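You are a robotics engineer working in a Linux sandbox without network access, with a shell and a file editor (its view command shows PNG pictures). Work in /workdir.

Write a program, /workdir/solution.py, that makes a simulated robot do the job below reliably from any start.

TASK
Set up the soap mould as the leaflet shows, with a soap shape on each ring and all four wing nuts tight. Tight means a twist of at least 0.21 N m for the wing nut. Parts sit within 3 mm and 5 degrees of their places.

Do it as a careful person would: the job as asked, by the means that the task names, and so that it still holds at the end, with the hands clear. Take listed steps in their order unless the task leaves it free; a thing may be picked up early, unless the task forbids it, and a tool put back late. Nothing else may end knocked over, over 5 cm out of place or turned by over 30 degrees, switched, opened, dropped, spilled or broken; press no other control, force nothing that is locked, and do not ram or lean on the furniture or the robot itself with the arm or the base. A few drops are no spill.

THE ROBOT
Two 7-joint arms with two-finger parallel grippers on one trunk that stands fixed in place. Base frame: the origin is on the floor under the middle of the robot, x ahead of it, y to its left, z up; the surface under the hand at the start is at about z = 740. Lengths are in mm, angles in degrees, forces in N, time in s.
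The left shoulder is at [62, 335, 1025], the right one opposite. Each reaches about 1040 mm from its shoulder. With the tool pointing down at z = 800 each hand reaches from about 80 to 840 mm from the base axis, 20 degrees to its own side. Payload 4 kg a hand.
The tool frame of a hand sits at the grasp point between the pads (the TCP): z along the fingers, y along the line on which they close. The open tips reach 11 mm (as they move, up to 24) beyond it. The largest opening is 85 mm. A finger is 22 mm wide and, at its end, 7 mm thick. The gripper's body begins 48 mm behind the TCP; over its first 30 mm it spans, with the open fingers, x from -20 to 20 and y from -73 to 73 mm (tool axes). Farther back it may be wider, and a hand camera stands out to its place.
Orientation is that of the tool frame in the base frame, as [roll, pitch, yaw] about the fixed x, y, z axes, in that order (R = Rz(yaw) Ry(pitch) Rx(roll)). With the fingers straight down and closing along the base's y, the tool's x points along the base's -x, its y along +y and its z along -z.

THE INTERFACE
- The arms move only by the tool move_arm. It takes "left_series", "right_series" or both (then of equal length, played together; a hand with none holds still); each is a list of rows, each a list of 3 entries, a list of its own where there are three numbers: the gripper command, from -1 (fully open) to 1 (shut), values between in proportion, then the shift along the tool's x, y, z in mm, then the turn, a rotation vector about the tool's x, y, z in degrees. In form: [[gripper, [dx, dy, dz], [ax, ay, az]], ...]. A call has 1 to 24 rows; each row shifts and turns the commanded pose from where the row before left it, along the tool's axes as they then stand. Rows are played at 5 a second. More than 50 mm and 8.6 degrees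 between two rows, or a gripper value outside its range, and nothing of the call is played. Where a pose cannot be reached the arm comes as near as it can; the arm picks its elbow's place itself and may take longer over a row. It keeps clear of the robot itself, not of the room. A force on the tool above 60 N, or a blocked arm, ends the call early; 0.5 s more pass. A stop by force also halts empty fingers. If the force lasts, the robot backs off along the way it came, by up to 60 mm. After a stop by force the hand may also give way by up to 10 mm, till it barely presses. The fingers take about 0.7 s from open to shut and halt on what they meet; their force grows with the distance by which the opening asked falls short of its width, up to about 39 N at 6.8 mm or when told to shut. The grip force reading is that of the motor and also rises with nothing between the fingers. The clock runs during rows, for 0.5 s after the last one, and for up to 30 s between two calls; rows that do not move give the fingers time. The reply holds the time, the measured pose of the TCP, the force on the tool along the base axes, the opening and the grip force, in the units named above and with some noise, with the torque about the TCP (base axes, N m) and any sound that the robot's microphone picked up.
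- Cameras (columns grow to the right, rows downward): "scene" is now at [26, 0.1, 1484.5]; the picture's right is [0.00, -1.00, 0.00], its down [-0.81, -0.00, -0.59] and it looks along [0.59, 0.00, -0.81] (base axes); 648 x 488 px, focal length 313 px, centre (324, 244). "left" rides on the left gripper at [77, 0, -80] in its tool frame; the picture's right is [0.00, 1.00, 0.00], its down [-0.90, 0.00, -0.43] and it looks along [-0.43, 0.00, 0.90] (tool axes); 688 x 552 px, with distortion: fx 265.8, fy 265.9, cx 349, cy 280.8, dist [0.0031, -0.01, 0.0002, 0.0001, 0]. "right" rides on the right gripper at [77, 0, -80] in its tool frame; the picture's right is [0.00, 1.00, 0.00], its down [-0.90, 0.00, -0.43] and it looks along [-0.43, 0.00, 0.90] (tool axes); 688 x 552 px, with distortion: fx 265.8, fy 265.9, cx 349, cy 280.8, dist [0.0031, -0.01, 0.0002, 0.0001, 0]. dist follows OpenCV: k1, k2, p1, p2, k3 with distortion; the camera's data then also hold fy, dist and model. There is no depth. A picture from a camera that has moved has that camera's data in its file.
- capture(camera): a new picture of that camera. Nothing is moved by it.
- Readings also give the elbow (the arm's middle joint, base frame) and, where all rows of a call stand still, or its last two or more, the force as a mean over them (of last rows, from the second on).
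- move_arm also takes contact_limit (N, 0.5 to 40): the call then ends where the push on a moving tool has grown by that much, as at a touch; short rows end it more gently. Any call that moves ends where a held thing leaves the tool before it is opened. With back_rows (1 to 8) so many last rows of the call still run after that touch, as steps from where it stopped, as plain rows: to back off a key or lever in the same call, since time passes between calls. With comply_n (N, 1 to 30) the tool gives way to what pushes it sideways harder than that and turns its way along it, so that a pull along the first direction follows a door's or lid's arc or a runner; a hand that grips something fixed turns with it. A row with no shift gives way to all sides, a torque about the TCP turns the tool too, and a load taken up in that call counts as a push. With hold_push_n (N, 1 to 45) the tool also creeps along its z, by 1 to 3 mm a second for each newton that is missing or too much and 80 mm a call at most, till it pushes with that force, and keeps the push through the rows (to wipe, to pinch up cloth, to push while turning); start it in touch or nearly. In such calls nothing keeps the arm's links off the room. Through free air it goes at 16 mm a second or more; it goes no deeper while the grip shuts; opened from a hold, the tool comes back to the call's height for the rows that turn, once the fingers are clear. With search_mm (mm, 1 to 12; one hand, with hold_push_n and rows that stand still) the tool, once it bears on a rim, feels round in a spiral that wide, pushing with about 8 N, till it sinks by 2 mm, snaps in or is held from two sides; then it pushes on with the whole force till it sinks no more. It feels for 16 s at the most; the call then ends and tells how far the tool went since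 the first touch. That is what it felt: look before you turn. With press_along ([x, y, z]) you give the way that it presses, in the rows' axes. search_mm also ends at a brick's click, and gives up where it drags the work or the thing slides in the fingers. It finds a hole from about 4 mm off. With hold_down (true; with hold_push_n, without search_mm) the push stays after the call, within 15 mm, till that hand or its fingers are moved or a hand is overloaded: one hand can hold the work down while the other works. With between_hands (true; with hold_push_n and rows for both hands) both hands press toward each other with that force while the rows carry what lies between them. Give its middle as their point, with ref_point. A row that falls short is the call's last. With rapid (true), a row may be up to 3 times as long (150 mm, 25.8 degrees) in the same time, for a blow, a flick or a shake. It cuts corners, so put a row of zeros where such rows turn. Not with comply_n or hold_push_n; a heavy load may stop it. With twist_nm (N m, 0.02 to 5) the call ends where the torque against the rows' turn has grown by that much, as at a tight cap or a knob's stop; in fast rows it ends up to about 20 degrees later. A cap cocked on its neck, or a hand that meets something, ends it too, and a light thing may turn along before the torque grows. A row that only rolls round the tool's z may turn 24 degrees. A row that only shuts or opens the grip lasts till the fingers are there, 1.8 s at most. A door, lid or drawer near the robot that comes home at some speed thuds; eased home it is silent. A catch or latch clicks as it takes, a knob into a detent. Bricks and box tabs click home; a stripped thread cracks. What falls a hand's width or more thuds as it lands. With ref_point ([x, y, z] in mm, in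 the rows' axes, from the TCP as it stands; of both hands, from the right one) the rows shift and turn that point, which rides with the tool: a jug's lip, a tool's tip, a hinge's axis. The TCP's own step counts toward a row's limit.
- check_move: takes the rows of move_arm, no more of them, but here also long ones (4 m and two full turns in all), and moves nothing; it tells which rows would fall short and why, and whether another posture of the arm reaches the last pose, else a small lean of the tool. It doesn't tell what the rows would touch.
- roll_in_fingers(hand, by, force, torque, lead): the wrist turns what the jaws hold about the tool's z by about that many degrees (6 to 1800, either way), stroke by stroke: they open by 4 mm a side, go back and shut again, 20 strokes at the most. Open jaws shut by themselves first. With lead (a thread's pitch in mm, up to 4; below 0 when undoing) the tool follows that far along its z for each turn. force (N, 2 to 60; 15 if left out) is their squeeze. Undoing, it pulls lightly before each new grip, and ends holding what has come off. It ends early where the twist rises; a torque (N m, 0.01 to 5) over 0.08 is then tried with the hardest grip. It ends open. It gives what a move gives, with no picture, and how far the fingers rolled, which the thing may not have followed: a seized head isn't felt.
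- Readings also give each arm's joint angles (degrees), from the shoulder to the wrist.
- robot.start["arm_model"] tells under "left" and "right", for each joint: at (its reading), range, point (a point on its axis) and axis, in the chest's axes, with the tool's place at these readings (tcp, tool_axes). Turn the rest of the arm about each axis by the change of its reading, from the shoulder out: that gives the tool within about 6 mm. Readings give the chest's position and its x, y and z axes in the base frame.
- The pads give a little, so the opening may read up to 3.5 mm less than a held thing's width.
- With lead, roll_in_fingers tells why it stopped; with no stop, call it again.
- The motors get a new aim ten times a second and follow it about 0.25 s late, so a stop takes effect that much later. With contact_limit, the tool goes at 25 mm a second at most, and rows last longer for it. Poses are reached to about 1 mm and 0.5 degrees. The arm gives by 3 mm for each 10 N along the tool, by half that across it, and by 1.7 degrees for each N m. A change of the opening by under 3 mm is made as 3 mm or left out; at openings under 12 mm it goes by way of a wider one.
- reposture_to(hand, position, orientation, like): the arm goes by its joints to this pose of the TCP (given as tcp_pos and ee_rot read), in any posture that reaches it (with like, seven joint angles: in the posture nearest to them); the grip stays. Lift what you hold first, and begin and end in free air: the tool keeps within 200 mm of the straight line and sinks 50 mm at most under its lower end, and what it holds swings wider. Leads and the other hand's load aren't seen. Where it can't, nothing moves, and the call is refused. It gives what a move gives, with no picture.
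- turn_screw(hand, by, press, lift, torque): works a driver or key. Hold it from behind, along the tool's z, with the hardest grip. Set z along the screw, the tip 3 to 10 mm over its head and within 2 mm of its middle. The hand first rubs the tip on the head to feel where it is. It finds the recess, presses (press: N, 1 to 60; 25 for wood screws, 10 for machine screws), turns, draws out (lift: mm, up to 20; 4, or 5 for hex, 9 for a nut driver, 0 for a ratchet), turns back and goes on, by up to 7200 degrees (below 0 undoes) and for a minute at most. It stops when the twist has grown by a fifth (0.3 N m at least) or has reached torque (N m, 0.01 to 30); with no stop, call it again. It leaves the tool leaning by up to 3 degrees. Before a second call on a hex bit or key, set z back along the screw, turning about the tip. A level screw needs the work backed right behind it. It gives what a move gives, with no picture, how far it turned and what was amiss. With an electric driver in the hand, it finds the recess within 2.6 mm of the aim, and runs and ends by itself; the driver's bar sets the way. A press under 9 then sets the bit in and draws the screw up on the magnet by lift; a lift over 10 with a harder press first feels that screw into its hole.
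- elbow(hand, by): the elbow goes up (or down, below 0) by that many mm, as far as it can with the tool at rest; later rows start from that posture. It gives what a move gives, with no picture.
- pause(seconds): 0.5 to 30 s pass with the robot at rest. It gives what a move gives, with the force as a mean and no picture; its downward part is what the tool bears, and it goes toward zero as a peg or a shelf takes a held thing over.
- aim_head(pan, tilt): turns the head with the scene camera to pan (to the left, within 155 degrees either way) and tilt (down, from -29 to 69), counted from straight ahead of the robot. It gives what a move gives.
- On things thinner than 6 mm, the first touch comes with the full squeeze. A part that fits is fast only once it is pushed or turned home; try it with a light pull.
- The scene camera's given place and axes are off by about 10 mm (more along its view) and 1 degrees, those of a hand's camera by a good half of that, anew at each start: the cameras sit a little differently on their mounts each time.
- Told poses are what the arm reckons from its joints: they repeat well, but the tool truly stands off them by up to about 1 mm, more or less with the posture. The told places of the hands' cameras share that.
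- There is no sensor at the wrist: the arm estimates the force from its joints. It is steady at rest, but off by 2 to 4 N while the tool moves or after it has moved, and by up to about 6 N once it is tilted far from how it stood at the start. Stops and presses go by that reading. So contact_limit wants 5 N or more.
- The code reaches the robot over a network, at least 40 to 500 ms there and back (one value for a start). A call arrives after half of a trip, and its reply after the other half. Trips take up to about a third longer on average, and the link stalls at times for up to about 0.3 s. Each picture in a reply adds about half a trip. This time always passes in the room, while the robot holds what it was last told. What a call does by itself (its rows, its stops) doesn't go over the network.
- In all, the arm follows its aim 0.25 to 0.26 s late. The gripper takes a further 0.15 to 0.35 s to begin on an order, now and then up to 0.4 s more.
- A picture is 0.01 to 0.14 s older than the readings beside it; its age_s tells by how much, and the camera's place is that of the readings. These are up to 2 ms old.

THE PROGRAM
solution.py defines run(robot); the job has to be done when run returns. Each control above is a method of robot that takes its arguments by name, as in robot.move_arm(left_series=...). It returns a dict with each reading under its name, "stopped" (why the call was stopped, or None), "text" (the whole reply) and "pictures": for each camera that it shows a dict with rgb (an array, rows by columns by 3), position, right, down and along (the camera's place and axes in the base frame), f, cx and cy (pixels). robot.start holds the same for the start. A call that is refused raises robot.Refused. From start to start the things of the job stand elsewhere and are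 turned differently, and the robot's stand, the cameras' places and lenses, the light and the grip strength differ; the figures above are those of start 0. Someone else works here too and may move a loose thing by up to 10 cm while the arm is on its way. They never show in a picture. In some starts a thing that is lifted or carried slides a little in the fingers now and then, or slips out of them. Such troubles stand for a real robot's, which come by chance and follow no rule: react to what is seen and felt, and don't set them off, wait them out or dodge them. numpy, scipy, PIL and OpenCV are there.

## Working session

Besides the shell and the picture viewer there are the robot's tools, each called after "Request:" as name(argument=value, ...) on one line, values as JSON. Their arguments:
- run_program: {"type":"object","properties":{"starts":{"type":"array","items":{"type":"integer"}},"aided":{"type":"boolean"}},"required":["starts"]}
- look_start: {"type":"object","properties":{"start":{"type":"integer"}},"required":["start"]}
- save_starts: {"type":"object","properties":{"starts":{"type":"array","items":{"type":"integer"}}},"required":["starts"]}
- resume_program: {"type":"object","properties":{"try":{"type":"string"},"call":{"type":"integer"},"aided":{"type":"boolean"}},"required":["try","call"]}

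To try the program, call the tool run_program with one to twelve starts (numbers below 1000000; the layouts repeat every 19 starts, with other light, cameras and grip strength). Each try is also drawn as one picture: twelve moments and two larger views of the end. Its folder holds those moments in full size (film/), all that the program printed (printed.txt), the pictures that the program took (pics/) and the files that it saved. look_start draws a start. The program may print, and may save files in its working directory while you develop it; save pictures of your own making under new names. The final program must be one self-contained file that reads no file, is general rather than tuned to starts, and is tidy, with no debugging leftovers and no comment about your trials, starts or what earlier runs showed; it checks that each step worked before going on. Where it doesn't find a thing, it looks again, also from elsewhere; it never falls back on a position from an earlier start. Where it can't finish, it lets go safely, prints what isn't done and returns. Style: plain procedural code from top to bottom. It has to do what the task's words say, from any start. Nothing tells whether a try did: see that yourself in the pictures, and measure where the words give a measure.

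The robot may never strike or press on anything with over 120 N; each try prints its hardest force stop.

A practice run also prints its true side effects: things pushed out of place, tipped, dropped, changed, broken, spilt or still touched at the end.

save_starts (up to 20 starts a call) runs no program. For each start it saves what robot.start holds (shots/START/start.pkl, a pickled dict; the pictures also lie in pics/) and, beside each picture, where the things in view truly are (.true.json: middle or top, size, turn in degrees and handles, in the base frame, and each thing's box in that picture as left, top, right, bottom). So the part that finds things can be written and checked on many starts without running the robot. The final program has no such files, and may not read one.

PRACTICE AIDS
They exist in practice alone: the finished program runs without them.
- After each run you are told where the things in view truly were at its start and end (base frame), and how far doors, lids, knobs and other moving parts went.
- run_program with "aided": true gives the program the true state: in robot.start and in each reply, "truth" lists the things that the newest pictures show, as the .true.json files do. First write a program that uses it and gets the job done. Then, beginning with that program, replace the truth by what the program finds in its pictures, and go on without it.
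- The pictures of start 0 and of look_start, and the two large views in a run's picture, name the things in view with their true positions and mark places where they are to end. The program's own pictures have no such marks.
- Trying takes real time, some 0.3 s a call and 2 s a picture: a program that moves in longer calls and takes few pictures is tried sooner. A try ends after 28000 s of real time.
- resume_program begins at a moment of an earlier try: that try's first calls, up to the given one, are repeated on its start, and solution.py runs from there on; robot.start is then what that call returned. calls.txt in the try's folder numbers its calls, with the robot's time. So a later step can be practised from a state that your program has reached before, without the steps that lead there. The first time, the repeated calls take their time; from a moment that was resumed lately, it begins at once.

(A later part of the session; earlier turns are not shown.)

```bash
cd /workdir && cat src/c_see.py
```

```text
# ---------------------------------------------------------------- seeing

# Hue, its tolerance, the saturation that counts in full and the least brightness, against the table's.
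COLOURS = {'pine': (-60, 16, 0.22, -0.25), 'brown': (-33, 15, 0.2, -0.75), 'blue': (135, 30, 0.18, -0.6),
           'red': (4, 16, 0.45, -0.7), 'yellow': (-80, 14, 0.5, -0.35), 'purple': (50, 20, 0.3, -0.7),
           'brass': (-74, 20, 0.3, -1.6)}


def camera_pose(picture):
    pose = frame(picture['position'])
    pose[:3, :3] = Rotation.from_matrix(np.array([picture[k] for k in ('right', 'down', 'along')]).T).as_matrix()
    return pose


def look(robot, hand):
    arm = arms[hand]
    note(robot.pause(seconds=0.5))
    picture = robot.capture(camera=hand)['pictures'][hand]
    rgb = picture['rgb'].astype(np.float32)
    view = dict(hand=hand, tool=arm['tool'], pose=arm['tool'] @ arm['mount'], width=arm['width'],
                focal=np.array([picture['f'], picture['fy']]), centre=np.array([picture['cx'], picture['cy']]),
                dist=picture['dist'], rgb=rgb, light=cv2.GaussianBlur((rgb / 255) ** 2.2, (0, 0), 0.7))
    view['clear'] = clear_of_hand(view)
    return view


def look_from_head(robot):
    picture = robot.capture(camera='scene')['pictures']['scene']
    return dict(pose=camera_pose(picture), focal=np.full(2, picture['f']), dist=np.zeros(5),
                centre=np.array([picture['cx'], picture['cy']]), rgb=picture['rgb'].astype(np.float32))


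def project(view, points):
    local = apply(inverse(view['pose']), points)
    depth = np.maximum(local[..., 2], 1.0)
    x, y = local[..., 0] / depth, local[..., 1] / depth
    r2 = np.minimum(x * x + y * y, 3.5)
    k1, k2, p1, p2, k3 = view['dist']
    scale = 1 + r2 * (k1 + r2 * (k2 + r2 * k3))
    return np.stack([x * scale + 2 * p1 * x * y + p2 * (r2 + 2 * x * x),
                     y * scale + p1 * (r2 + 2 * y * y) + 2 * p2 * x * y], -1) * view['focal'] + view['centre']


def sample(image, pixels, how=cv2.INTER_LINEAR):
    pixels = np.clip(pixels, -1e4, 1e4).astype(np.float32)
    return cv2.remap(image, pixels[..., 0], pixels[..., 1], how)


def blank(mask, view, pose, boxes, margin):
    """Strikes boxes from a mask of the picture."""
    for box in boxes:
        points = apply(pose, corners(box))
        if apply(inverse(view['pose']), points)[:, 2].min() > 5:
            ends = np.linspace(points[:, None], points[None], 4).reshape(-1, 3)
            hull = cv2.convexHull(np.clip(project(view, ends), -3000, 3000).round().astype(np.int32))
            cv2.fillConvexPoly(mask, hull, 0)
            cv2.polylines(mask, [hull], True, 0, 2 * margin + 1)


def clear_of_hand(view):
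    mask = np.zeros(view['rgb'].shape[:2], np.uint8)
    mask[4:-4, 4:-4] = 1
    blank(mask, view, view['tool'], hand_boxes(view['width']), 2 if arms[view['hand']]['calibrated'] else 20)
    other = arms[OTHER[view['hand']]]
    blank(mask, view, other['tool'], np.vstack([hand_boxes(other['width']), WRIST_BOXES]), 2)
    return mask


def tones(view):
    """Redness, blueness and brightness of each pixel, as logarithms against the table's."""
    if 'tones' not in view:
        log = np.log(cv2.GaussianBlur(view['rgb'], (0, 0), 0.8) + 6)
        values = np.dstack([log[..., 0] - log[..., 1], log[..., 2] - log[..., 1], log.max(2)])
        lit = values[(view['clear'] > 0) & (values[..., 2] > 4.4) & (values[..., 2] < 5.54)][::7]
        arm = arms[view['hand']]
        if 'table' not in arm:
            cool = lit[:, 1] - lit[:, 0]
            arm['table'] = np.median(lit[cool > np.percentile(cool, 85) - 0.08], 0)
        like = lit[np.linalg.norm(lit[:, :2] - arm['table'][:2], axis=1) < 0.05]
        view['tones'] = values - (np.median(like, 0) if len(like) > 1500 else arm['table'])
    return view['tones']


def likeness(view, colour, shade=0.0):
    """How much each pixel looks like this colour, from 0 to 1. shade: how much darker it may be."""
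    red, blue, bright = np.moveaxis(tones(view), 2, 0)
    saturation = np.hypot(red, blue)
    if colour == 'white':
        return np.clip(1.6 - saturation / 0.15, 0, 1) * np.clip((bright + 0.3) / 0.7, 0, 1)
    if colour == 'busy':
        return np.maximum(np.clip(saturation / 0.12 - 0.7, 0, 1), np.clip(bright / 0.12 - 1, 0, 1))
    hue, tolerance, full, darkest = COLOURS[colour]
    off = wrap(np.degrees(np.arctan2(blue, red)) - hue) / tolerance
    return (np.exp(-0.5 * off ** 4) * np.clip(2 * saturation / full - 1, 0, 1)
            * np.clip((bright + shade - darkest) / 0.25 + 0.3, 0, 1)).astype(np.float32)


def hidden(points, eye, bodies):
    covered = np.zeros(len(points), bool)
    for body in bodies:
        local, solids = inverse(body['pose']), PARTS[body['kind']]['solids']
        origin = apply(local, eye)
        rays = (apply(local, points) - origin + 1e-9)[:, None]
        low, high = (solids[:, :3] + 0.15 - origin) / rays, (solids[:, 3:] - 0.15 - origin) / rays
        enter, leave = np.minimum(low, high).max(2), np.maximum(low, high).min(2)
        covered |= ((enter < leave) & (enter < 1) & (leave > 0)).any(1)
    return covered


def edge_points(view, body):
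    """Points a few pixels apart along a body's edges, with their directions and weights."""
    model, eye = PARTS[body['kind']], view['pose'][:3, 3]
    edges = [model['edges']]
    for x, y, radius, low, high in model['posts']:
        sight = (x, y) - apply(inverse(body['pose']), eye)[:2]
        across = np.array([-sight[1], sight[0]]) * radius / max(np.linalg.norm(sight), 1)
        edges += [[*side, low, *side, high, 0.7] for side in ((x, y) + across, (x, y) - across)]
    edges = np.vstack(edges)
    starts, spans = apply(body['pose'], edges[:, :3]), (edges[:, 3:6] - edges[:, :3]) @ body['pose'][:3, :3].T
    sights = starts + spans / 2 - eye
    pixels = np.linalg.norm(np.cross(spans, sights), axis=1) * view['focal'][0] / (sights ** 2).sum(1)
    counts = np.clip(pixels / 3, 1, 120).astype(int)
    index = np.repeat(np.arange(len(edges)), counts)
    shares = np.concatenate([(np.arange(n) + 0.5) / n for n in counts])
    weights = edges[:, 6] * np.minimum(pixels / 3, 1)
    directions = spans / np.linalg.norm(spans, axis=1)[:, None]
    return starts[index] + spans[index] * shares[:, None], directions[index], weights[index]


def trace(view, bodies, blockers, reach):
    """How strongly the picture changes across the bodies' visible edges, up to reach pixels to each side."""
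    points, directions, weights = map(np.concatenate, zip(*[edge_points(view, body) for body in bodies]))
    pixels = project(view, points)
    seen = sample(view['clear'], pixels[None], cv2.INTER_NEAREST)[0] > 0
    near = [body for body in blockers if apart(body['pose'], bodies[0]['pose']) < 330]
    seen[seen] = ~hidden(points[seen], view['pose'][:3, 3], bodies + near)
    if seen.sum() < 8:
        return None
    points, directions, weights, pixels = points[seen], directions[seen], weights[seen], pixels[seen]
    along = project(view, points + 0.2 * directions) - pixels
    along /= np.linalg.norm(along, axis=1)[:, None] + 1e-9
    normal = np.c_[-along[:, 1], along[:, 0]]
    gain = np.stack([((project(view, points + 0.1 * axis) - pixels) * normal).sum(1) * 10 for axis in np.eye(3)], 1)
    offsets = np.arange(-np.ceil(reach) - 1.5, np.ceil(reach) + 1.6, 0.5)
    lines = pixels[:, None] + normal[:, None] * offsets[:, None]
    profile = sum(sample(view['light'], lines + side * along[:, None], cv2.INTER_CUBIC) for side in (-1, 0, 1)) / 3
    rise = profile[:, 3:] - profile[:, :-3]
    change = np.linalg.norm(rise, axis=2)
    level = np.maximum(profile[:, 3:] + profile[:, :-3], 0).mean(2) / 2 + 0.01
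    strength = np.clip(change / level ** 0.6 / 0.16 - 0.15, 0, 1)
    strength *= sample(view['clear'], (lines[:, 3:] + lines[:, :-3]) / 2, cv2.INTER_NEAREST)
    lever, across = points - bodies[0]['pose'][:3, 3], bodies[0]['pose'][:3, 1]
    return dict(offsets=(offsets[3:] + offsets[:-3]) / 2, change=change, strength=strength, weights=weights,
                pixels=pixels,  # dev
                jacobian=np.c_[gain, np.cross(lever, gain)], sense=np.sign(rise.sum(2)),
                widening=gain @ across * np.sign(lever @ across))


def nearest_edges(traced, reach):
    """For each point the offset of the likeliest edge in the picture, its strength and its brighter side."""
    change, offsets = traced['change'], traced['offsets']
    peaks = (change[:, 1:-1] > change[:, :-2]) & (change[:, 1:-1] >= change[:, 2:])
    score = peaks * traced['strength'][:, 1:-1] * np.exp(-0.5 * (offsets[1:-1] / (0.6 * reach)) ** 2)
    rows, best = np.arange(len(change)), score.argmax(1) + 1
    before, peak, after = (change[rows, best + k] for k in (-1, 0, 1))
    fine = np.clip(0.25 * (before - after) / np.minimum(before - 2 * peak + after, -1e-9), -0.5, 0.5)
    return offsets[best] + fine, traced['strength'][rows, best] * (score.max(1) > 0), traced['sense'][rows, best]


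def move_bodies(bodies, twist):
    change = twisted(bodies[0]['pose'], twist) @ inverse(bodies[0]['pose'])
    for body in bodies:
        body['pose'] = change @ body['pose']


def sweep(views, bodies, blockers, shift, turn, plane=np.eye(4)):
    """Moves the bodies in the x-y plane of this frame, by up to a shift and a turn about the
    first one's origin, to where most of their edges show."""
    model = PARTS[bodies[0]['kind']]
    top = apply(bodies[0]['pose'], (0, 0, model['height']))
    scale = views[0]['focal'][0] / max(min(np.linalg.norm(view['pose'][:3, 3] - top) for view in views) / 1.2, 70)
    size = size_of(bodies[0]['kind'])
    swing = np.radians(turn) * size
    step = max(1.2 / scale, shift / 10, swing / 8)
    shifts, swings = (np.arange(-round(limit / step), round(limit / step) + 1) * step for limit in (shift, swing))
    grid = np.stack(np.meshgrid(shifts, shifts, swings), -1).reshape(-1, 3)
    twists = np.c_[grid[:, :2] @ plane[:3, :2].T, np.outer(grid[:, 2] / size, plane[:3, 2])]
    score = np.zeros(len(grid))
    for view in views:
        traced = trace(view, bodies, blockers, min(60, (1.4 * shift + swing) * scale))
        if traced:
            change, offsets = traced['change'], traced['offsets']
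            crests = traced['strength'] * (change >= cv2.dilate(change, np.ones((1, 3), np.uint8)))
            spread = 2 * int(step * scale) + 1
            crests = cv2.blur(cv2.dilate(crests, np.ones((1, spread), np.uint8)), (spread, 1))
            rows = np.arange(0, len(crests), 1 + len(crests) // 400)
            columns = ((twists @ traced['jacobian'][rows].T - offsets[0]) * 2).round().astype(int)
            shown = crests[rows, np.clip(columns, 0, len(offsets) - 1)]
            score += shown @ traced['weights'][rows] * len(crests) / len(rows)
    distance = (grid ** 2).sum(1) / (2 * shift ** 2 + swing ** 2)
    move_bodies(bodies, twists[np.argmax(score * (1 - 0.1 * distance))])


def fit(views, bodies, blockers, slack, reaches=(5, 3, 2, 1.5), axes=np.eye(4)):
    """Moves the bodies as one onto their edges in the pictures. slack: how far they may be off along and
    about each of the axes. Returns the share of their visible edges that the pictures bear out."""
    start, support, both = bodies[0]['pose'], 0.0, np.kron(np.eye(2), axes[:3, :3])
    stiffness = both @ np.diag(1 / (np.r_[slack[:3], np.radians(slack[3:])] + 1e-4) ** 2) @ both.T
    for reach in reaches:
        traces = [t for t in (trace(view, bodies, blockers, reach) for view in views) if t]
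        if not traces:
            return 0.0
        offsets, strengths, senses = zip(*[nearest_edges(t, reach) for t in traces])
        offsets, strengths = np.concatenate(offsets), np.concatenate(strengths)
        jacobian, weights = (np.concatenate([t[key] for t in traces]) for key in ('jacobian', 'weights'))
        # Two more unknowns for each picture: how far bright areas spread, and how wide the light makes a body look.
        jacobian = np.c_[jacobian, block_diag(*senses).T, block_diag(*[t['widening'] for t in traces]).T]
        prior = block_diag(stiffness, np.eye(2 * len(traces)) / 0.2 ** 2)
        so_far = np.r_[twist_between(start, bodies[0]['pose']), np.zeros(2 * len(traces))]
        twist = 0 * so_far
        for width in (0.6 * reach, 0.4 * reach, 0.25 * reach, 0.25 * reach):
            trust = 4 * weights * strengths / (1 + ((offsets - jacobian @ twist) / width) ** 2) ** 2
            twist = np.linalg.solve(jacobian.T @ (jacobian * trust[:, None]) + prior,
                                    jacobian.T @ (trust * offsets) - prior @ so_far)
        move_bodies(bodies, twist[:6])
        agrees = (np.abs(offsets - jacobian @ twist) < 0.8) * np.minimum(2 * strengths, 1)
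        support = agrees @ weights / (weights.sum() + 3)
    return support


ON_TABLE = (10, 10, 0, 0, 0, 10)
ON_MOULD = (5, 5, 0.3, 0.02, 0.02, 3)


def plan_view(views, colour, known, centre, span, height, step):
    """The pictures' likeness to a colour on a level plane, with known things struck out."""
    xs, ys = (centre[k] + np.arange(-span[k], span[k] + step / 2, step) for k in (0, 1))
    grid = np.dstack([*np.meshgrid(xs, ys), np.full((len(ys), len(xs)), height)])
    total, weights = 0, 1e-9
    for view in views:
        mask = view['clear'].copy()
        for body in known:
            if body['kind'] != 'rack':
                blank(mask, view, body['pose'], PARTS[body['kind']]['bulk'], 2)
        pixels, sights = project(view, grid), view['pose'][:3, 3] - grid
        distance = np.linalg.norm(sights, axis=2)
        weight = sample(mask, pixels, cv2.INTER_NEAREST) * (sights[..., 2] / distance) ** 6 * (300 / distance) ** 2
        total, weights = total + weight * sample(likeness(view, colour), pixels), weights + weight
    return (total / weights).astype(np.float32), xs, ys


def stencil(kind, yaw, step):
    """A filter for the part's top against a band around it."""
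    outline, band = outline_at(kind, frame(yaw=yaw)) / step, int(8 / step)
    half = np.abs(outline).max(0).astype(int) + band + 2
    inside = np.zeros(2 * half[::-1] + 1, np.uint8)
    cv2.fillPoly(inside, [((outline + half) * 16).round().astype(np.int32)], 1, shift=4)
    around = cv2.dilate(inside, cv2.getStructuringElement(cv2.MORPH_ELLIPSE, (2 * band + 1,) * 2)) - inside
    return (inside / inside.sum() - around / around.sum()).astype(np.float32)


def sightings(kind, views, known, centre, span, count):
    """The likeliest places of a part by its colour and outline, best first, with their scores."""
    model, size = PARTS[kind], size_of(kind)
    step = 1.5 if size < 30 or max(span) < 200 else 2.5
    scene, xs, ys = plan_view(views, model['colour'], known, centre, np.add(span, size), TABLE + model['height'], step)
    yaws = np.arange(0, model['period'], 12) if size < 30 else np.arange(0, 180, 2.5)
    best, best_yaw = np.full(scene.shape, -1.0, np.float32), np.zeros(scene.shape)
    for yaw in yaws:
        score = cv2.filter2D(scene, -1, stencil(kind, yaw, step), borderType=cv2.BORDER_CONSTANT)
        best_yaw[score > best] = yaw
        best = np.maximum(best, score)
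    best *= np.outer(np.abs(ys - centre[1]) <= span[1], np.abs(xs - centre[0]) <= span[0])
    found = []
    for _ in range(count):
        row, column = np.unravel_index(best.argmax(), best.shape)
        pose = frame((xs[column], ys[row], TABLE), best_yaw[row, column])
        found.append((float(best[row, column]), pose))
        taken = rectangle(*(np.abs(model['top']).max(0) + 12))
        outline = (apply(pose, np.c_[taken, np.zeros(4)])[:, :2] - (xs[0], ys[0])) / step
        cv2.fillPoly(best, [outline.round().astype(np.int32)], 0)
    return found


def groove_contrast(views, body):
    """How much more a wall's top is broken on its grooved side than on the other."""
    half_width = PARTS[body['kind']]['top'][:, 1].max()
    middles = (0,) if body['kind'] == 'end wall' else (-97, -31, 31, 97)
    total = 0.0
    for view, middle in product(views, middles):
        strips = np.dstack([*np.meshgrid(middle + np.arange(-16.0, 17), np.array([1, -1]) * (half_width - 2.5)),
                            np.full((2, 33), 40)])
        pixels = project(view, apply(body['pose'], strips))
        if sample(view['clear'], pixels, cv2.INTER_NEAREST).all():
            colours = np.log(sample(view['rgb'], pixels) + 6)
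            plain = np.linspace(colours[:, :5].mean(1), colours[:, -5:].mean(1), 33, axis=1)
            breaks = cv2.blur(np.linalg.norm(colours - plain, axis=2), (3, 1))[:, 10:-10].max(1)
            total += (breaks[0] - breaks[1]) * np.linalg.norm(pixels[0, 0] - pixels[0, -1]) / 33
    return total


def best_fit(kind, poses, views, known, reaches):
    bodies = [thing(kind, pose) for pose in poses]
    return max(((fit(views, [body], known, ON_TABLE, reaches), body) for body in bodies), key=lambda result: result[0])


def measure(kind, pose, views, known, heights=None, shift=10):
    """The part that fits best near this pose, whichever way round, and how well it fits."""
    model, starts = PARTS[kind], []
    small = is_small(kind)
    views = sorted(views, key=lambda view: apart(view['pose'], pose))[:3]
    if heights is None:
        heights = {pose[2, 3]} | ({TABLE, TABLE + RACK} if kind in RACKED else set())
    for height, turn in product(heights, range(0, model['period'], 36) if small else (0,)):
        body = thing(kind, frame((*pose[:2, 3], height), yaw_of(pose) + turn))
        sweep(views, [body], known, shift, 20 if small else 3)
        starts.append(body['pose'])
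    support, body = best_fit(kind, starts, views, known, (5, 3, 2, 1.5))
    if not small and kind != 'base':
        slid = [body['pose'] @ frame((along, 0, 0)) for along in range(-21, 22, 3)]
        body = best_fit(kind, slid, views, known, (3, 1.5))[1]
        if kind.endswith('wall') and groove_contrast(views, body) < 0:
            body['pose'] = body['pose'] @ frame(yaw=180)
        support = fit(views, [body], known, ON_TABLE, (3, 2, 1.5))
    turn = wrap(yaw_of(body['pose']) - yaw_of(pose), model['period'])
    body['pose'] = frame(body['pose'][:3, 3], yaw_of(pose) + turn)
    return support, body


# ---------------------------------------------------------------- seeing a part that has fallen

ANYHOW = (8, 8, 8, 12, 12, 12)
CHANCE = np.random.default_rng(0)


def evidence(view, colour, known):
    """How much each pixel speaks for or against an unknown thing of this colour."""
    like, unexplained = likeness(view, colour, 0.5), np.ones_like(view['clear'])
    for body in known:
        for box in PARTS[body['kind']]['solids']:
            rest = np.ones_like(unexplained)
            blank(rest, view, body['pose'], [box], 1)
            covered = view['clear'] > rest
            if covered.any() and like[covered].mean() > 0.4:
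                unexplained &= rest
    return ((like * (0.4 + 0.6 * unexplained) - 0.3) * view['clear']).astype(np.float32)


def shown(views, points):
    """The evidence at these points, taken over all pictures; none under the table."""
    seen = np.mean([sample(view['evidence'], project(view, points)) for view in views], 0)
    return np.where(points[..., 2] > TABLE - 4, seen, -0.5)


def probes(kind):
    """Points inside a part and points just outside it, counted from its middle."""
    rim = CHANCE.choice(frame_points(kind), 96) - (0, 0, PARTS[kind]['height'] / 2)
    shrunk = CHANCE.uniform(0.4, 0.95, (64, 1)) ** (1 if is_small(kind) else 0.1, 1, 1)
    return rim[:64] * shrunk, rim[64:] + 3 * np.sign(rim[64:])


def blobs(kind, views, centre, span):
    """Poses of a part's middle in which it fills what shows its colour; distinct ones, the best first."""
    inside, outside = probes(kind)

    def score(spots, turns):
        within, around = (spots[:, None] + points @ turns.transpose(0, 2, 1) for points in (inside, outside))
        return shown(views, within).mean(1) - 0.5 * np.maximum(shown(views, around), -0.3).mean(1)

    spots = CHANCE.uniform((*np.subtract(centre, span), TABLE), (*np.add(centre, span), TABLE + 100), (600, 600, 3))
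    odds = np.maximum(shown(views, spots), 0.001).astype(float).ravel() ** 2
    spots = CHANCE.choice(spots.reshape(-1, 3), 24000, p=odds / odds.sum())
    angles = CHANCE.uniform(-1, 1, (24000, 3)) * (180, 90 if is_small(kind) else 30, 180)
    turns = Rotation.from_euler('xyz', angles, degrees=True).as_matrix()
    scores = score(spots, turns)
    best = np.argsort(-scores)[:600]
    spots, turns, scores = spots[best], turns[best], scores[best]
    strides = (0.6, 0.6, 0.6, 0, 0, 0) if is_small(kind) else (4, 0.6, 0.6, 0, 0.01, 0.01)
    for step in np.geomspace(8, 0.5, 120):
        change = CHANCE.normal(0, step, (600, 6)) * strides
        new_spots = spots + np.einsum('nij,nj->ni', turns, change[:, :3])
        new_turns = turns @ Rotation.from_rotvec(change[:, 3:]).as_matrix()
        new_scores = score(new_spots, new_turns)
        better = new_scores > scores
        spots[better], turns[better], scores[better] = new_spots[better], new_turns[better], new_scores[better]
    kept = []
    for index in np.argsort(-scores):
        near = np.linalg.norm(spots[kept] - spots[index], axis=1) < 25
        parallel = np.abs(np.einsum('nij,ij->nj', turns[kept], turns[index])).min(1) > 0.985
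        if scores[index] > scores.max() / 2 and not (near & parallel).any():
            kept.append(index)
    return [rigid(spots[index], turns[index]) for index in kept]


def sunk_into(body, known):
    """The share of the part that would lie within the table or known things."""
    points = apply(body['pose'], frame_points(body['kind']))
    within = points[:, 2] < TABLE - 3
    for other in known:
        local, solids = apply(inverse(other['pose']), points)[:, None], PARTS[other['kind']]['solids']
        within |= ((local > solids[:, :3] - 1) & (local < solids[:, 3:] + (1, 1, -3))).all(2).any(1)
    return within.mean()


def righted(body):
    """The same part, counted as standing if it does, and else as the least way round from how it was last seen."""
    kind, poses = body['kind'], [body['pose']]
    if kind in SAME_UPSIDE_DOWN:
        poses.append(body['pose'] @ frame((0, 0, PARTS[kind]['height']), pitch=180))
    pose = min(poses, key=tilt_of)
    if tilt_of(pose) < 6:
        return thing(kind, frame(pose[:3, 3], yaw_of(pose)))
    if tilt_of(pose) > 45:
        pose = max(poses, key=lambda pose: pose[:3, 0] @ last_seen.get(kind, pose)[:3, 0])
    return thing(kind, pose)


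def find_fallen(kind, views, known, centre, span):
    """The part that fits best in this stretch of the table, however it lies, with how well it fits; none or one."""
    known = [body for body in known if body['kind'] != 'rack']
    views = [dict(view, evidence=evidence(view, PARTS[kind]['colour'], known)) for view in views]
    middle, inside = frame((0, 0, PARTS[kind]['height'] / 2)), probes(kind)[0]

    def ranked(poses, reaches):
        results = []
        for pose in poses:
            body = thing(kind, pose @ inverse(middle))
            support = fit(views, [body], known, ANYHOW, reaches)
            coloured = np.clip(shown(views, apply(body['pose'] @ middle, inside)[None]).mean() / 0.5 + 0.6, 0, 1)
            results.append((support * coloured * (1 - sunk_into(body, known)), body))
        return sorted(results, key=lambda result: -result[0])

    count, slides = (400, (0,)) if is_small(kind) else (80, (-16, 0, 16))
    results = ranked(blobs(kind, views, centre, span)[:count], (6, 4, 3, 1.5))
    DEBUG[:] = results  # dev
    for _ in range(2):
        results = ranked([body['pose'] @ middle @ rigid((slide, 0, 0), np.diag(signs)) for _, body in results[:2]
                          for signs in ((1, 1, 1), (-1, -1, 1), (1, -1, -1), (-1, 1, -1)) for slide in slides],
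                         (6, 4, 2, 1.5))
    return [(support, righted(body)) for support, body in results[:1]]
DEBUG = []  # dev
```

```bash
cd /workdir && cat src/d_survey.py
```

```text
# ---------------------------------------------------------------- getting to know the table

KIT = {'long wall': 2, 'clamp bar': 2, 'end wall': 2, 'long divider': 1, 'cross divider': 2,
       'heart': 2, 'flower': 2, 'star': 2, 'wing nut': 4}
WHOLE_TABLE = ((530, 0), (370, 720))
PLAN, PLAN_SCALE = np.array([101.4, 45.2]), 0.324    # where on the leaflet its plan is, and how large
# Two rounds of looks over the table for each hand: the camera's x and y, its azimuth and its lean.
TOURS = {'left': ([(400, 580, 90, 5), (450, 330, 90, 5), (380, 130, 90, 0)],
                  [(600, 560, 60, 5), (600, 300, 0, 0), (330, 330, 140, 5)]),
         'right': ([(380, -230, 90, -15), (450, -200, 90, 5), (450, 20, 90, 5)],
                   [(600, -250, 60, -10), (600, -60, 0, 0), (350, -200, 140, 5)])}
CAMERA = np.array([77.0, 0, -80])


def wake(robot):
    start = robot.start
    chest = frame(start['chest position'])
    chest[:3, :3] = np.array(start['chest axes']).T
    things.clear()
    last_seen.clear()
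    for hand in HANDS:
        model = start['arm_model'][hand]
        arms[hand] = dict(model=model, chest=chest, shoulder=apply(chest, model['point'][1]), grip=-1.0,
                          calibrated=False, parked=True, load=None)
    note(start)
    room['wall'] = min(arms['right']['shoulder'][1] - 105, start['right_elbow'][1] - 65)
    for hand in HANDS:
        arms[hand]['mount'] = inverse(arms[hand]['tool']) @ camera_pose(start['pictures'][hand])
    for hand in HANDS[::-1]:
        straighten(robot, hand, rest_pose(hand))


def with_camera_at(position, azimuth, lean=0.0):
    pose = tool_frame(STILL, azimuth, lean)
    return shifted(pose, position - apply(pose, CAMERA))


def look_from(robot, hand, position, azimuth=90.0, lean=5.0):
    """A picture with the camera at this position, or as near to it as the arm easily gets."""
    pose = with_camera_at(position, azimuth, lean)
    for _ in range(15):
        if posture(hand, pose)[1] > 5:
            break
        pull = np.array([450 - pose[0, 3], SIDE[hand] * 200 - pose[1, 3], 0])
        pose = shifted(pose, 20 * pull / max(np.linalg.norm(pull), 20))
    travel(robot, hand, pose)
    return look(robot, hand)


def look_over_table(robot, hand, tour):
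    return [look_from(robot, hand, (x, y, TABLE + 370), azimuth, lean) for x, y, azimuth, lean in TOURS[hand][tour]]


def look_around(robot, centre):
    hand = 'left' if centre[1] > 0 else 'right'
    spots = [np.clip(centre + (aside, 30), (350, -230), (670, 600)) for aside in (50, -50)]
    return [look_from(robot, hand, (*spot, TABLE + 350)) for spot in spots]


def look_from_all_sides(robot, centre):
    hand, spot = 'left' if centre[1] > 0 else 'right', (*centre, TABLE)
    views = []
    for azimuth in bearing(hand, tool_frame(spot, 0)) + np.array([130, 45, -45, -130]):
        position = np.clip(apply(frame(spot, azimuth), (130, 0, 320)), (280, -270, 0), (720, 650, 2000))
        views.append(look_from(robot, hand, position, azimuth, 0))
    return views


def find_leaflet(robot):
    """The place at which a leaning sheet is brightest against what lies around it."""
    for pan, tilt in ((0, 48), (12, 42), (-12, 42)):
        note(robot.aim_head(pan=pan, tilt=tilt))
        view = look_from_head(robot)
        bright = np.log(cv2.GaussianBlur(view['rgb'].min(2), (0, 0), 1.0) + 6)
        rims = [rectangle(210 + margin, 148.5 + margin) + (0, 148.5) for margin in (-7, 9)]
        rims = on_sheet([np.linspace(rim, np.roll(rim, -1, 0), 14)[1:-1].reshape(-1, 2) for rim in rims])
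        best = (0, (800, 0), 0)
        for step, count, turn in ((10, 36, 3), (2, 6, 0.7)):
            offsets = np.arange(-count, count + 1) * step
            feet = np.stack(np.meshgrid(best[1][0] + offsets, best[1][1] + offsets, TABLE), -1).reshape(-1, 3)
            for yaw in best[2] + turn * np.arange(-10, 11):
                inside, outside = (sample(bright, project(view, feet[:, None] + apply(frame(yaw=yaw), rim)))
                                   for rim in rims)
                scores = (np.clip(inside - outside, -0.3, 0.3) * (outside > 2.5)).mean(1) / 0.3
                best = max(best, (scores.max(), tuple(feet[scores.argmax()]), yaw))
        if best[0] > 0.5:
            return thing('leaflet', frame(*best[1:]))
    raise Trouble('the leaflet is not to be seen')


def find_base(views, centre, span):
    for _, pose in sightings('base', views, others(*mould()), centre, span, 3):
        nearest = min(views, key=lambda view: apart(view['pose'], pose))
        heights = TABLE + np.array([0] if arms[nearest['hand']]['calibrated'] else [0, -12, 12])
        for turn in (0, 90):
            support, base = measure('base', pose @ frame(yaw=turn), [nearest], [], heights, 25)
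            if support > 0.5:
                return thing('base', raised(base['pose'], TABLE - base['pose'][2, 3]))


def base_from_camera(view, pose):
    """The base's pose in the camera's frame as this picture alone shows it, or None."""
    results = []
    for height in (0, -12, 12):
        body = thing('base', raised(pose, height))
        sweep([view], [body], [], 25, 3)
        results.append((fit([view], [body], [], (10, 10, 10, 3, 3, 3), (12, 8, 8, 5, 3, 2, 1.5)), body))
    support, body = max(results, key=lambda result: result[0])
    print('      base from camera %.2f' % support)  # dev
    return inverse(view['pose']) @ body['pose'] if support > 0.62 else None


def calibrate(robot, hand, base, views):
    """Adds views of the base from all sides, and finds from them how the camera sits on the hand.
    False if they do not agree."""
    arm, middle = arms[hand], apply(base['pose'], (0, 0, FLOOR))
    for turn, aside, height in ((90, 70, 220), (90, -70, 240), (0, 60, 210), (-90, -50, 230)):
        azimuth = bearing(hand, tool_frame(middle, 0)) + turn
        views.append(look_from(robot, hand, middle + apply(frame(yaw=azimuth), (50, aside, height)), azimuth))
    marks = np.c_[rectangle(130, 100), np.full(4, FLOOR)]
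    for least in (2, 3):
        seen = [(view['tool'], base_from_camera(view, base['pose'])) for view in views[-4:]]
        seen = [(tool, apply(pose, marks)) for tool, pose in seen if pose is not None]

        def misfit(x):
            place, mount = apply(frame((x[6], x[7], TABLE), x[8]), marks), twisted(arm['mount'], x[:6])
            misses = [(apply(tool @ mount, points) - place).ravel() for tool, points in seen]
            return np.concatenate(misses + [x[:3] / 50])

        result = least_squares(misfit, np.r_[np.zeros(6), base['pose'][:2, 3], yaw_of(base['pose'])])
        print('      %s camera calibrated to %.2f mm' % (hand, result.fun.std()))  # dev
        if len(seen) < least or result.fun.std() > 2:
            return False
        base['pose'] = frame((*result.x[6:8], TABLE), result.x[8])
        arm.update(mount=twisted(arm['mount'], result.x[:6]), calibrated=True)
        for view in views:
            view['pose'] = view['tool'] @ arm['mount']
            view['clear'] = clear_of_hand(view)
    return True


def look_and_calibrate(robot, hand):
    """Views of this hand's half of the table and of the base, with the camera calibrated on them."""
    for tour in (0, 1, 0):
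        views = look_over_table(robot, hand, tour)
        seen = None if all_of('base') and tour == 0 else find_base(views, *WHOLE_TABLE)
        if seen:
            things[:] = others(*all_of('base')) + [seen]
        if all_of('base') and calibrate(robot, hand, all_of('base')[0], views):
            return views
    raise Trouble('the %s camera does not show the mould base well enough' % hand)


def missing():
    return [kind for kind, count in KIT.items() if len(all_of(kind)) < count]


def find_missing(views, centre, span, wanted=None):
    """Adds to what is known the missing parts that show in this stretch of the table: all that
    stand on it, and those of the wanted kind however they lie."""
    for kind in missing():
        count, found = KIT[kind] - len(all_of(kind)), []
        for score, pose in sightings(kind, views, things, centre, span, count + 3):
            if score > 0.12 and sum(support > 0.7 for support, _ in found) < count:
                found.append(measure(kind, pose, views, things))
                report('found %.2f' % score, *found[-1])  # dev
        if kind == wanted and sum(support > 0.85 for support, _ in found) < count:
            found += [(support - 0.03, body) for support, body in find_fallen(kind, views, things, centre, span)]
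            [report('fallen', *f) for f in found[-1:]]  # dev
        for support, body in sorted(found, key=lambda result: -result[0]):
            if support > 0.55 and kind in missing() and all(sunk_into(body, [t]) < 0.1 for t in all_of(kind)):
                things.append(body)


def survey(robot):
    leaflet = find_leaflet(robot)
    things.append(leaflet)
    views = look_and_calibrate(robot, 'left') + look_and_calibrate(robot, 'right')
    sweep(views, [leaflet], [], 25, 3)
    fit(views, [leaflet], [], ON_TABLE)
    find_missing(views, *WHOLE_TABLE)
    room['wall'] = min(room['wall'], min(t['pose'][1, 3] for t in things) - 90)
    room['table'] = ConvexHull(np.vstack([outline_at(t['kind'], t['pose']) for t in things])).equations
    things.extend(thing('rack', raised(t['pose'], TABLE - t['pose'][2, 3])) for t in all_of('long divider'))


def find_mould_anew(robot):
    base = all_of('base')[0]
    views = look_around(robot, base['pose'][:2, 3])
    sweep(views, mould(), [], 15, 3)
    if fit(views, mould(), [], ON_TABLE) < 0.55:
        seen = find_base(views, base['pose'][:2, 3], (150, 150))
        if seen:
            turn = wrap(yaw_of(seen['pose']) - yaw_of(base['pose']), 180)
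            move_bodies(mould(), np.r_[seen['pose'][:3, 3] - base['pose'][:3, 3], 0, 0, np.radians(turn)])
        if fit(views, mould(), [], ON_TABLE) < 0.5:
            raise Trouble('the mould is not to be found')


def take_stock(robot, kind, centre):
    """Sets right what is known round this spot, then looks over the whole table while a part of this kind is missing."""
    views = look_from_all_sides(robot, centre)
    for body in loose(*KIT):
        if np.linalg.norm(body['pose'][:2, 3] - centre) < 110 + size_of(body['kind']):
            if has_fallen(body):
                support, seen = fit(views, [body], others(body), ANYHOW), body
            else:
                support, seen = measure(body['kind'], body['pose'], views, others(body))
            report('stock', support, seen)  # dev
            if support < 0.6:
                forget(body)
            body['pose'] = seen['pose']
    find_missing(views, centre, (200, 200), kind)
    for tour, hand in product((0, 1), HANDS):
        if kind in missing():
            find_missing(look_over_table(robot, hand, tour), *WHOLE_TABLE, kind)


def read_plan(view, sheet):
    """The places of the soaps in the leaflet's plan, or None."""
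    xs, ys = np.arange(-150, 150, 1.5), np.arange(-120, 120, 1.5)
    pixels = project(view, apply(sheet, on_sheet(PLAN + PLAN_SCALE * np.dstack(np.meshgrid(xs, ys)))))
    shapes = []
    for kind in SOAPS:
        scene = sample(likeness(view, PARTS[kind]['colour']) * view['clear'], pixels).astype(np.float32)
        scores = np.array([cv2.filter2D(scene, -1, stencil(kind, yaw, 1.5)) for yaw in (0, 180)])
        for _ in range(2):
            turned, row, column = np.unravel_index(scores.argmax(), scores.shape)
            if scores.max() < 0.3:
                return None
            shapes.append((kind, xs[column], ys[row], 180 * turned))
            scores[:, np.hypot(*np.meshgrid(xs - xs[column], ys - ys[row])) < 35] = 0
    spots = np.array([shape[1:3] for shape in shapes])
    misses = np.linalg.norm((spots - spots.mean(0))[:, None] - RINGS, axis=2)
    if misses.min(0).max() > 20:
        return None
    return [(kind, frame((*RINGS[ring], LINER), yaw)) for (kind, _, _, yaw), ring in zip(shapes, misses.argmin(1))]


def read_leaflet(robot):
    sheet = all_of('leaflet')[0]['pose']
    spot = frame(apply(sheet, on_sheet(PLAN)), yaw_of(sheet))
    options = [(hand, with_camera_at(apply(spot, (-back, side * 30, 170)), yaw_of(sheet) + side * 90))
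               for back in (90, 130) for hand in HANDS for side in (1, -1)]
    for hand, pose in sorted(options, key=lambda option: -min(posture(*option)[1], 25))[:3]:
        travel(robot, hand, pose)
        plan = read_plan(look(robot, hand), sheet)
        if plan:
            return plan
    raise Trouble('the leaflet cannot be read')
```

```bash
cd /workdir && cat src/e_grip.py
```

```text
# ---------------------------------------------------------------- choosing a grip

# The sides that the camera may be on, how far the fingers may sit toward it, and how high their tips may be.
GRIPS = {'long wall': ((0, 180), (10,), (4, 12, 22)), 'end wall': ((0, 180), (0,), (10, 14, 22)),
         'long divider': ((0, 180), (0,), (10, 14, 22)), 'cross divider': ((0, 180), (22,), (10, 14, 22)),
         'heart': (range(0, 360, 90), (0,), (4, 9)), 'star': (range(0, 360, 36), (0,), (4, 9)),
         'flower': (range(30, 390, 60), (0,), (4, 9)), 'clamp bar': ((0, 180), (0,), (3,)),
         'wing nut': ((0, 180, 90, 270, 20, 160, 200, 340), (0, 5, -5), (3,))}
LEANS = (0, 12, -12, 24, -20, 34, -30)
SPARE = 9.0         # how much wider than the part the fingers open
HOVER = 90.0
MEETING = (480, 0, TABLE + 240)     # where one hand gives a plate to the other
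MEETING_WAY = 120.0                 # how far the hands come and go along their fingers there
MEETING_SPARE = 34.0


def pinch(offset, across, tips, lean):
    """The tool's pose for closing along y on what spans these values, with its tips this high."""
    slant, reach = np.radians(lean), finger_tip(np.ptp(across))
    position = (offset - (reach - 12) * np.sin(slant), (across.max() + across.min()) / 2,
                tips + reach * np.cos(slant) + 11 * abs(np.sin(slant)))
    return tool_frame(position, 0, lean)


def grip_on(kind, turn, offset, tips, lean):
    """How a standing part is gripped: the tool's pose in its frame, its width between
    the pads, how far that may differ, and how far under its top the tips reach."""
    across = PARTS[kind]['top'] @ frame(yaw=turn)[:2, 1]
    if kind == 'wing nut' and abs(wrap(turn, 180)) < 30:
        across = np.array([-HUB, HUB]) / 2
    return dict(hold=frame(yaw=turn) @ pinch(offset, across, tips, lean), width=np.ptp(across), tolerance=2.5,
                depth=PARTS[kind]['bulk'][:, 5].max() - tips, laid=np.eye(4))


def clearance(tool, opening, bodies):
    """How far the hand, with its camera and wrist, keeps from these bodies. Room in height counts double."""
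    boxes = np.vstack([hand_boxes(opening), WRIST_BOXES])
    points = apply(tool, np.vstack([
        np.stack(np.meshgrid(*[np.linspace(box[k], box[k + 3], 5) for k in range(3)]), -1).reshape(-1, 3)
        for box in boxes]))
    gap = np.inf
    for body in bodies:
        if apart(body['pose'], tool) < 400:
            local, bulk = apply(inverse(body['pose']), points)[:, None], PARTS[body['kind']]['bulk']
            gap = min(gap, (np.maximum(bulk[:, :3] - local, local - bulk[:, 3:]) * (1, 1, 2)).max(2).min())
    return gap


def footprint(hand, joints, tool):
    """Points under the forearm and the hand."""
    return np.vstack([np.linspace(elbow(hand, joints), wrist(tool), 6), tool[:3, 3]])[:, :2]


def ease(hand, tool, opening, bodies, other_arm=None):
    """How well this hand can work at this pose; below 0 it cannot."""
    joints, margin = posture(hand, tool)
    margin = min(margin, posture(hand, raised(tool, HOVER + 30))[1]) - 4
    if margin < 0:
        return margin
    other_arm = np.array([REST[OTHER[hand]][:2]]) if other_arm is None else other_arm
    gap = np.linalg.norm(footprint(hand, joints, tool)[:, None] - other_arm, axis=2).min() - 230
    gap = min(gap, clearance(tool, opening, bodies), off_wall(tool),
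              elbow(hand, joints)[1] - room['wall'] - ELBOW_ROOM)
    if gap < 0.5:
        return gap - 0.5
    toward_back = 0.15 * max(0, apply(tool, CAMERA)[0] - 800)
    across = 0.06 * max(0, -SIDE[hand] * tool[1, 3] - 60)
    return max(1, min(margin, 20) + 3 * min(gap, 7) + 10 - toward_back - across)


def grips_for(body, bodies):
    """The grips that reach a standing part where it is, in groups from the plainest on."""
    turns, offsets, heights = GRIPS[body['kind']]
    for offset, lean, tips in product(offsets, LEANS, () if has_fallen(body) else heights):
        group = []
        for hand, turn in product(HANDS, turns):
            grip = grip_on(body['kind'], turn, offset, tips, lean)
            taking = ease(hand, body['pose'] @ grip['hold'], grip['width'] + SPARE, bodies)
            oddness = 1.2 * abs(lean) + 2 * (tips - heights[0] + abs(offset - offsets[0]))
            if taking > 0:
                group.append(dict(grip, hand=hand, taking=taking, merit=4 * (not arms[hand]['parked']) - oddness))
        yield group


def level_grip(body, azimuth, offset, tips, lean):
    """A grip with the fingers closing level on a part that lies anyhow, or None if the pads would miss it.
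    laid: its pose over a spot once the hand has turned it as near to standing as it can."""
    stance, outline = frame(middle_of(body), azimuth), frame_points(body['kind'])
    lying = inverse(stance) @ body['pose']
    points = apply(lying, outline)
    section = points[np.abs(points[:, 0] - offset) < 20]
    if not len(section):
        return None
    tool, width = pinch(offset, section[:, 1], section[:, 2].min() + tips, lean), np.ptp(section[:, 1])
    along, across, deep = apply(inverse(tool), section).T
    touched = across[(np.abs(along) < 10) & (deep < finger_tip(width) - 1.5)]
    if not len(touched) or np.ptp(touched) < 0.85 * width or off_table(stance @ tool, width) < 0:
        return None
    if is_small(body['kind']):
        upright = lean + np.degrees(np.arctan2(lying[0, 2], lying[2, 2]))
    else:
        upright = lean - np.degrees(np.arctan2(lying[2, 0], lying[0, 0]))
    upright = wrap(upright - 7, 360 if body['kind'] == 'wing nut' else 180) + 7
    laid = frame(pitch=lean - np.clip(upright, -34, 48)) @ lying
    laid = raised(laid, -apply(laid, outline)[:, 2].min())
    if off_table(raised(laid @ inverse(lying) @ tool, TABLE + 4), width) < 0:
        return None
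    return dict(hold=inverse(lying) @ tool, width=width, tolerance=width - 2, laid=laid,
                depth=np.ptp(section[:, 2]) - tips)


def level_grips(body, bodies):
    """The level grips that reach the part, each as deep as it can be, the best first."""
    small, grips = is_small(body['kind']), []
    axis = body['pose'][:3, 2 if small else 0]
    turns = range(0, 360, 15 if small and not has_fallen(body) else 180)
    offsets = (0, 4, -4, 8, -8) if small else (0, 25, -25, 45, -45, 70, -70)
    for turn, offset, lean in product(turns, offsets[:1 if len(turns) > 2 else None], LEANS + (-36, 48)):
        for tips in (-6, -2, 0.5, 1.5, 4, 10, 18):
            grip = level_grip(body, np.degrees(np.arctan2(axis[1], axis[0])) + turn, offset, tips, lean)
            if grip and clearance(body['pose'] @ grip['hold'], grip['width'] + SPARE, bodies) > 0.5:
                upright = abs(grip['laid'][2, 2] if small else grip['laid'][0, 0])
                merit = 150 * upright - 0.7 * abs(lean) - 0.1 * abs(offset) - max(tips, 0)
                grips += [dict(grip, hand=hand, taking=taking, merit=merit) for hand in HANDS
                          for taking in [ease(hand, body['pose'] @ grip['hold'], grip['width'] + SPARE, bodies)]
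                          if taking > 0]
                break
    return sorted(grips, key=lambda grip: -grip['merit'] - grip['taking'])


def best_grip(groups, goals, bodies):
    """The grip that also suits one of these goals best, or None."""
    best = None
    for group in groups:
        for grip, goal in product(group, goals):
            setting = ease(grip['hand'], goal @ grip['laid'] @ grip['hold'], grip['width'] + 6, bodies)
            score = grip['merit'] + grip['taking'] + setting + min(grip['taking'], setting)
            if setting > 0 and (not best or score > best['score']):
                best = dict(grip, score=score, goal=goal @ grip['laid'])
        if best and best['score'] > 125:
            break
    return best


def choose_grip(body, goals):
    return best_grip(grips_for(body, others(body)), goals, others(body))


def free_spots(body):
    """Distinct poses on the table with room for this part, the roomiest and nearest first."""
    half = np.abs(PARTS[body['kind']]['top']).max(0)
    rim = np.linspace(rectangle(*half), np.roll(rectangle(*half), -1, 0), 2 + int(half[0] / 12)).reshape(-1, 2)
    places = np.array(list(product(range(280, 780, 15), range(-400, 560, 15), [TABLE])))
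    choices = []
    for yaw in range(0, 180, 15):
        points = places[:, None] + apply(frame(yaw=yaw), np.c_[rim, np.zeros(len(rim))])
        beyond = (points[..., :2] @ room['table'][:, :2].T + room['table'][:, 2]).max((1, 2))
        gaps = np.where(beyond < 0.25 * half[0], 50.0, 0.0)
        for other in others(body):
            local, bulk = apply(inverse(other['pose']), points)[..., :2], PARTS[other['kind']]['bulk']
            gaps = np.minimum(gaps, np.maximum(bulk[:, :2].min(0) - local, local - bulk[:, 3:5].max(0)).max(2).min(1))
        merits = gaps - 0.06 * np.hypot(places[:, 0] - 480, places[:, 1])
        choices += [(merit, *place, yaw + turn) for merit, place in zip(merits[gaps > 14], places[gaps > 14])
                    for turn in (0, 180)]
    choices, spots = np.array(sorted(choices, reverse=True)).reshape(-1, 5)[:, 1:], []
    while len(choices) and len(spots) < 60:
        spots.append(frame(choices[0, :3], choices[0, 3]))
        offsets = np.abs(choices - choices[0])
        choices = choices[(offsets[:, :2].max(1) > 70) | (np.abs(wrap(offsets[:, 3])) > 40)]
    return spots


def first_relay(body, grips, spots, goals):
    """The first of these grips that can set the part on a spot from which it gets to its goal, or None."""
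    for grip, spot in product(grips, spots):
        if ease(grip['hand'], spot @ grip['laid'] @ grip['hold'], grip['width'] + SPARE, others(body)) > 30:
            onward = best_grip(grips_for(dict(body, pose=spot), others(body)), goals, others(body))
            if onward and onward['score'] > 60:
                return dict(grip, score=grip['merit'] + grip['taking'], goal=spot @ grip['laid'])


def meeting_for(body, grip):
    """How the other hand can take by its faces a plate that is held by its edges, and where in the air; or None."""
    giver, taker, options = grip['hand'], OTHER[grip['hand']], []
    for turn, offset in product((0, 180), (0, 20, -20)):
        second = grip_on(body['kind'], turn, GRIPS[body['kind']][1][0] + offset, 10, 0)
        gap = clearance(second['hold'], second['width'] + MEETING_SPARE, [thing('hand', grip['hold'])])
        for yaw, roll in product((0, 15, -15, 30, -30, 180, 165, 195, 150, 210), (45, -45)) if gap > 12 else ():
            meeting = frame(MEETING, yaw, roll=roll)
            tools = [(hand, backed(meeting @ hold, way)) for way in (0, MEETING_WAY)
                     for hand, hold in ((giver, grip['hold']), (taker, second['hold']))]
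            if all(SIDE[hand] * wrist(tool)[1] > 100 and abs(wrist_turn(hand, tool)) < 135 for hand, tool in tools):
                margin = min(posture(hand, tool)[1] for hand, tool in tools)
                merit = min(margin, 35) + min(gap, 25) - 0.6 * abs(offset) - 0.2 * abs(wrap(yaw, 180))
                if margin > 10:
                    options.append(dict(second, hand=taker, meeting=meeting, taking=50, merit=merit))
    return max(options, key=lambda option: option['merit'], default=None)


def choose_relay(body, goals):
    """A grip that takes the part to a free spot, standing if that can be; or None. A plate that
    lies on its side is handed over on the way."""
    spots, grips = free_spots(body), sum(grips_for(body, others(body)), [])
    relay = first_relay(body, sorted(grips, key=lambda grip: -grip['merit'] - grip['taking'])[:20], spots, goals)
    if relay:
        return relay
    grips = level_grips(body, others(body))
    for grip in grips[:30] if not is_small(body['kind']) and 55 < tilt_of(body['pose']) < 125 else ():
        second = meeting_for(body, grip)
        second = second and first_relay(body, [second], spots, goals)
        if second:
            return dict(grip, score=grip['taking'], second=second)
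    return first_relay(body, grips[:30], spots, goals)
```

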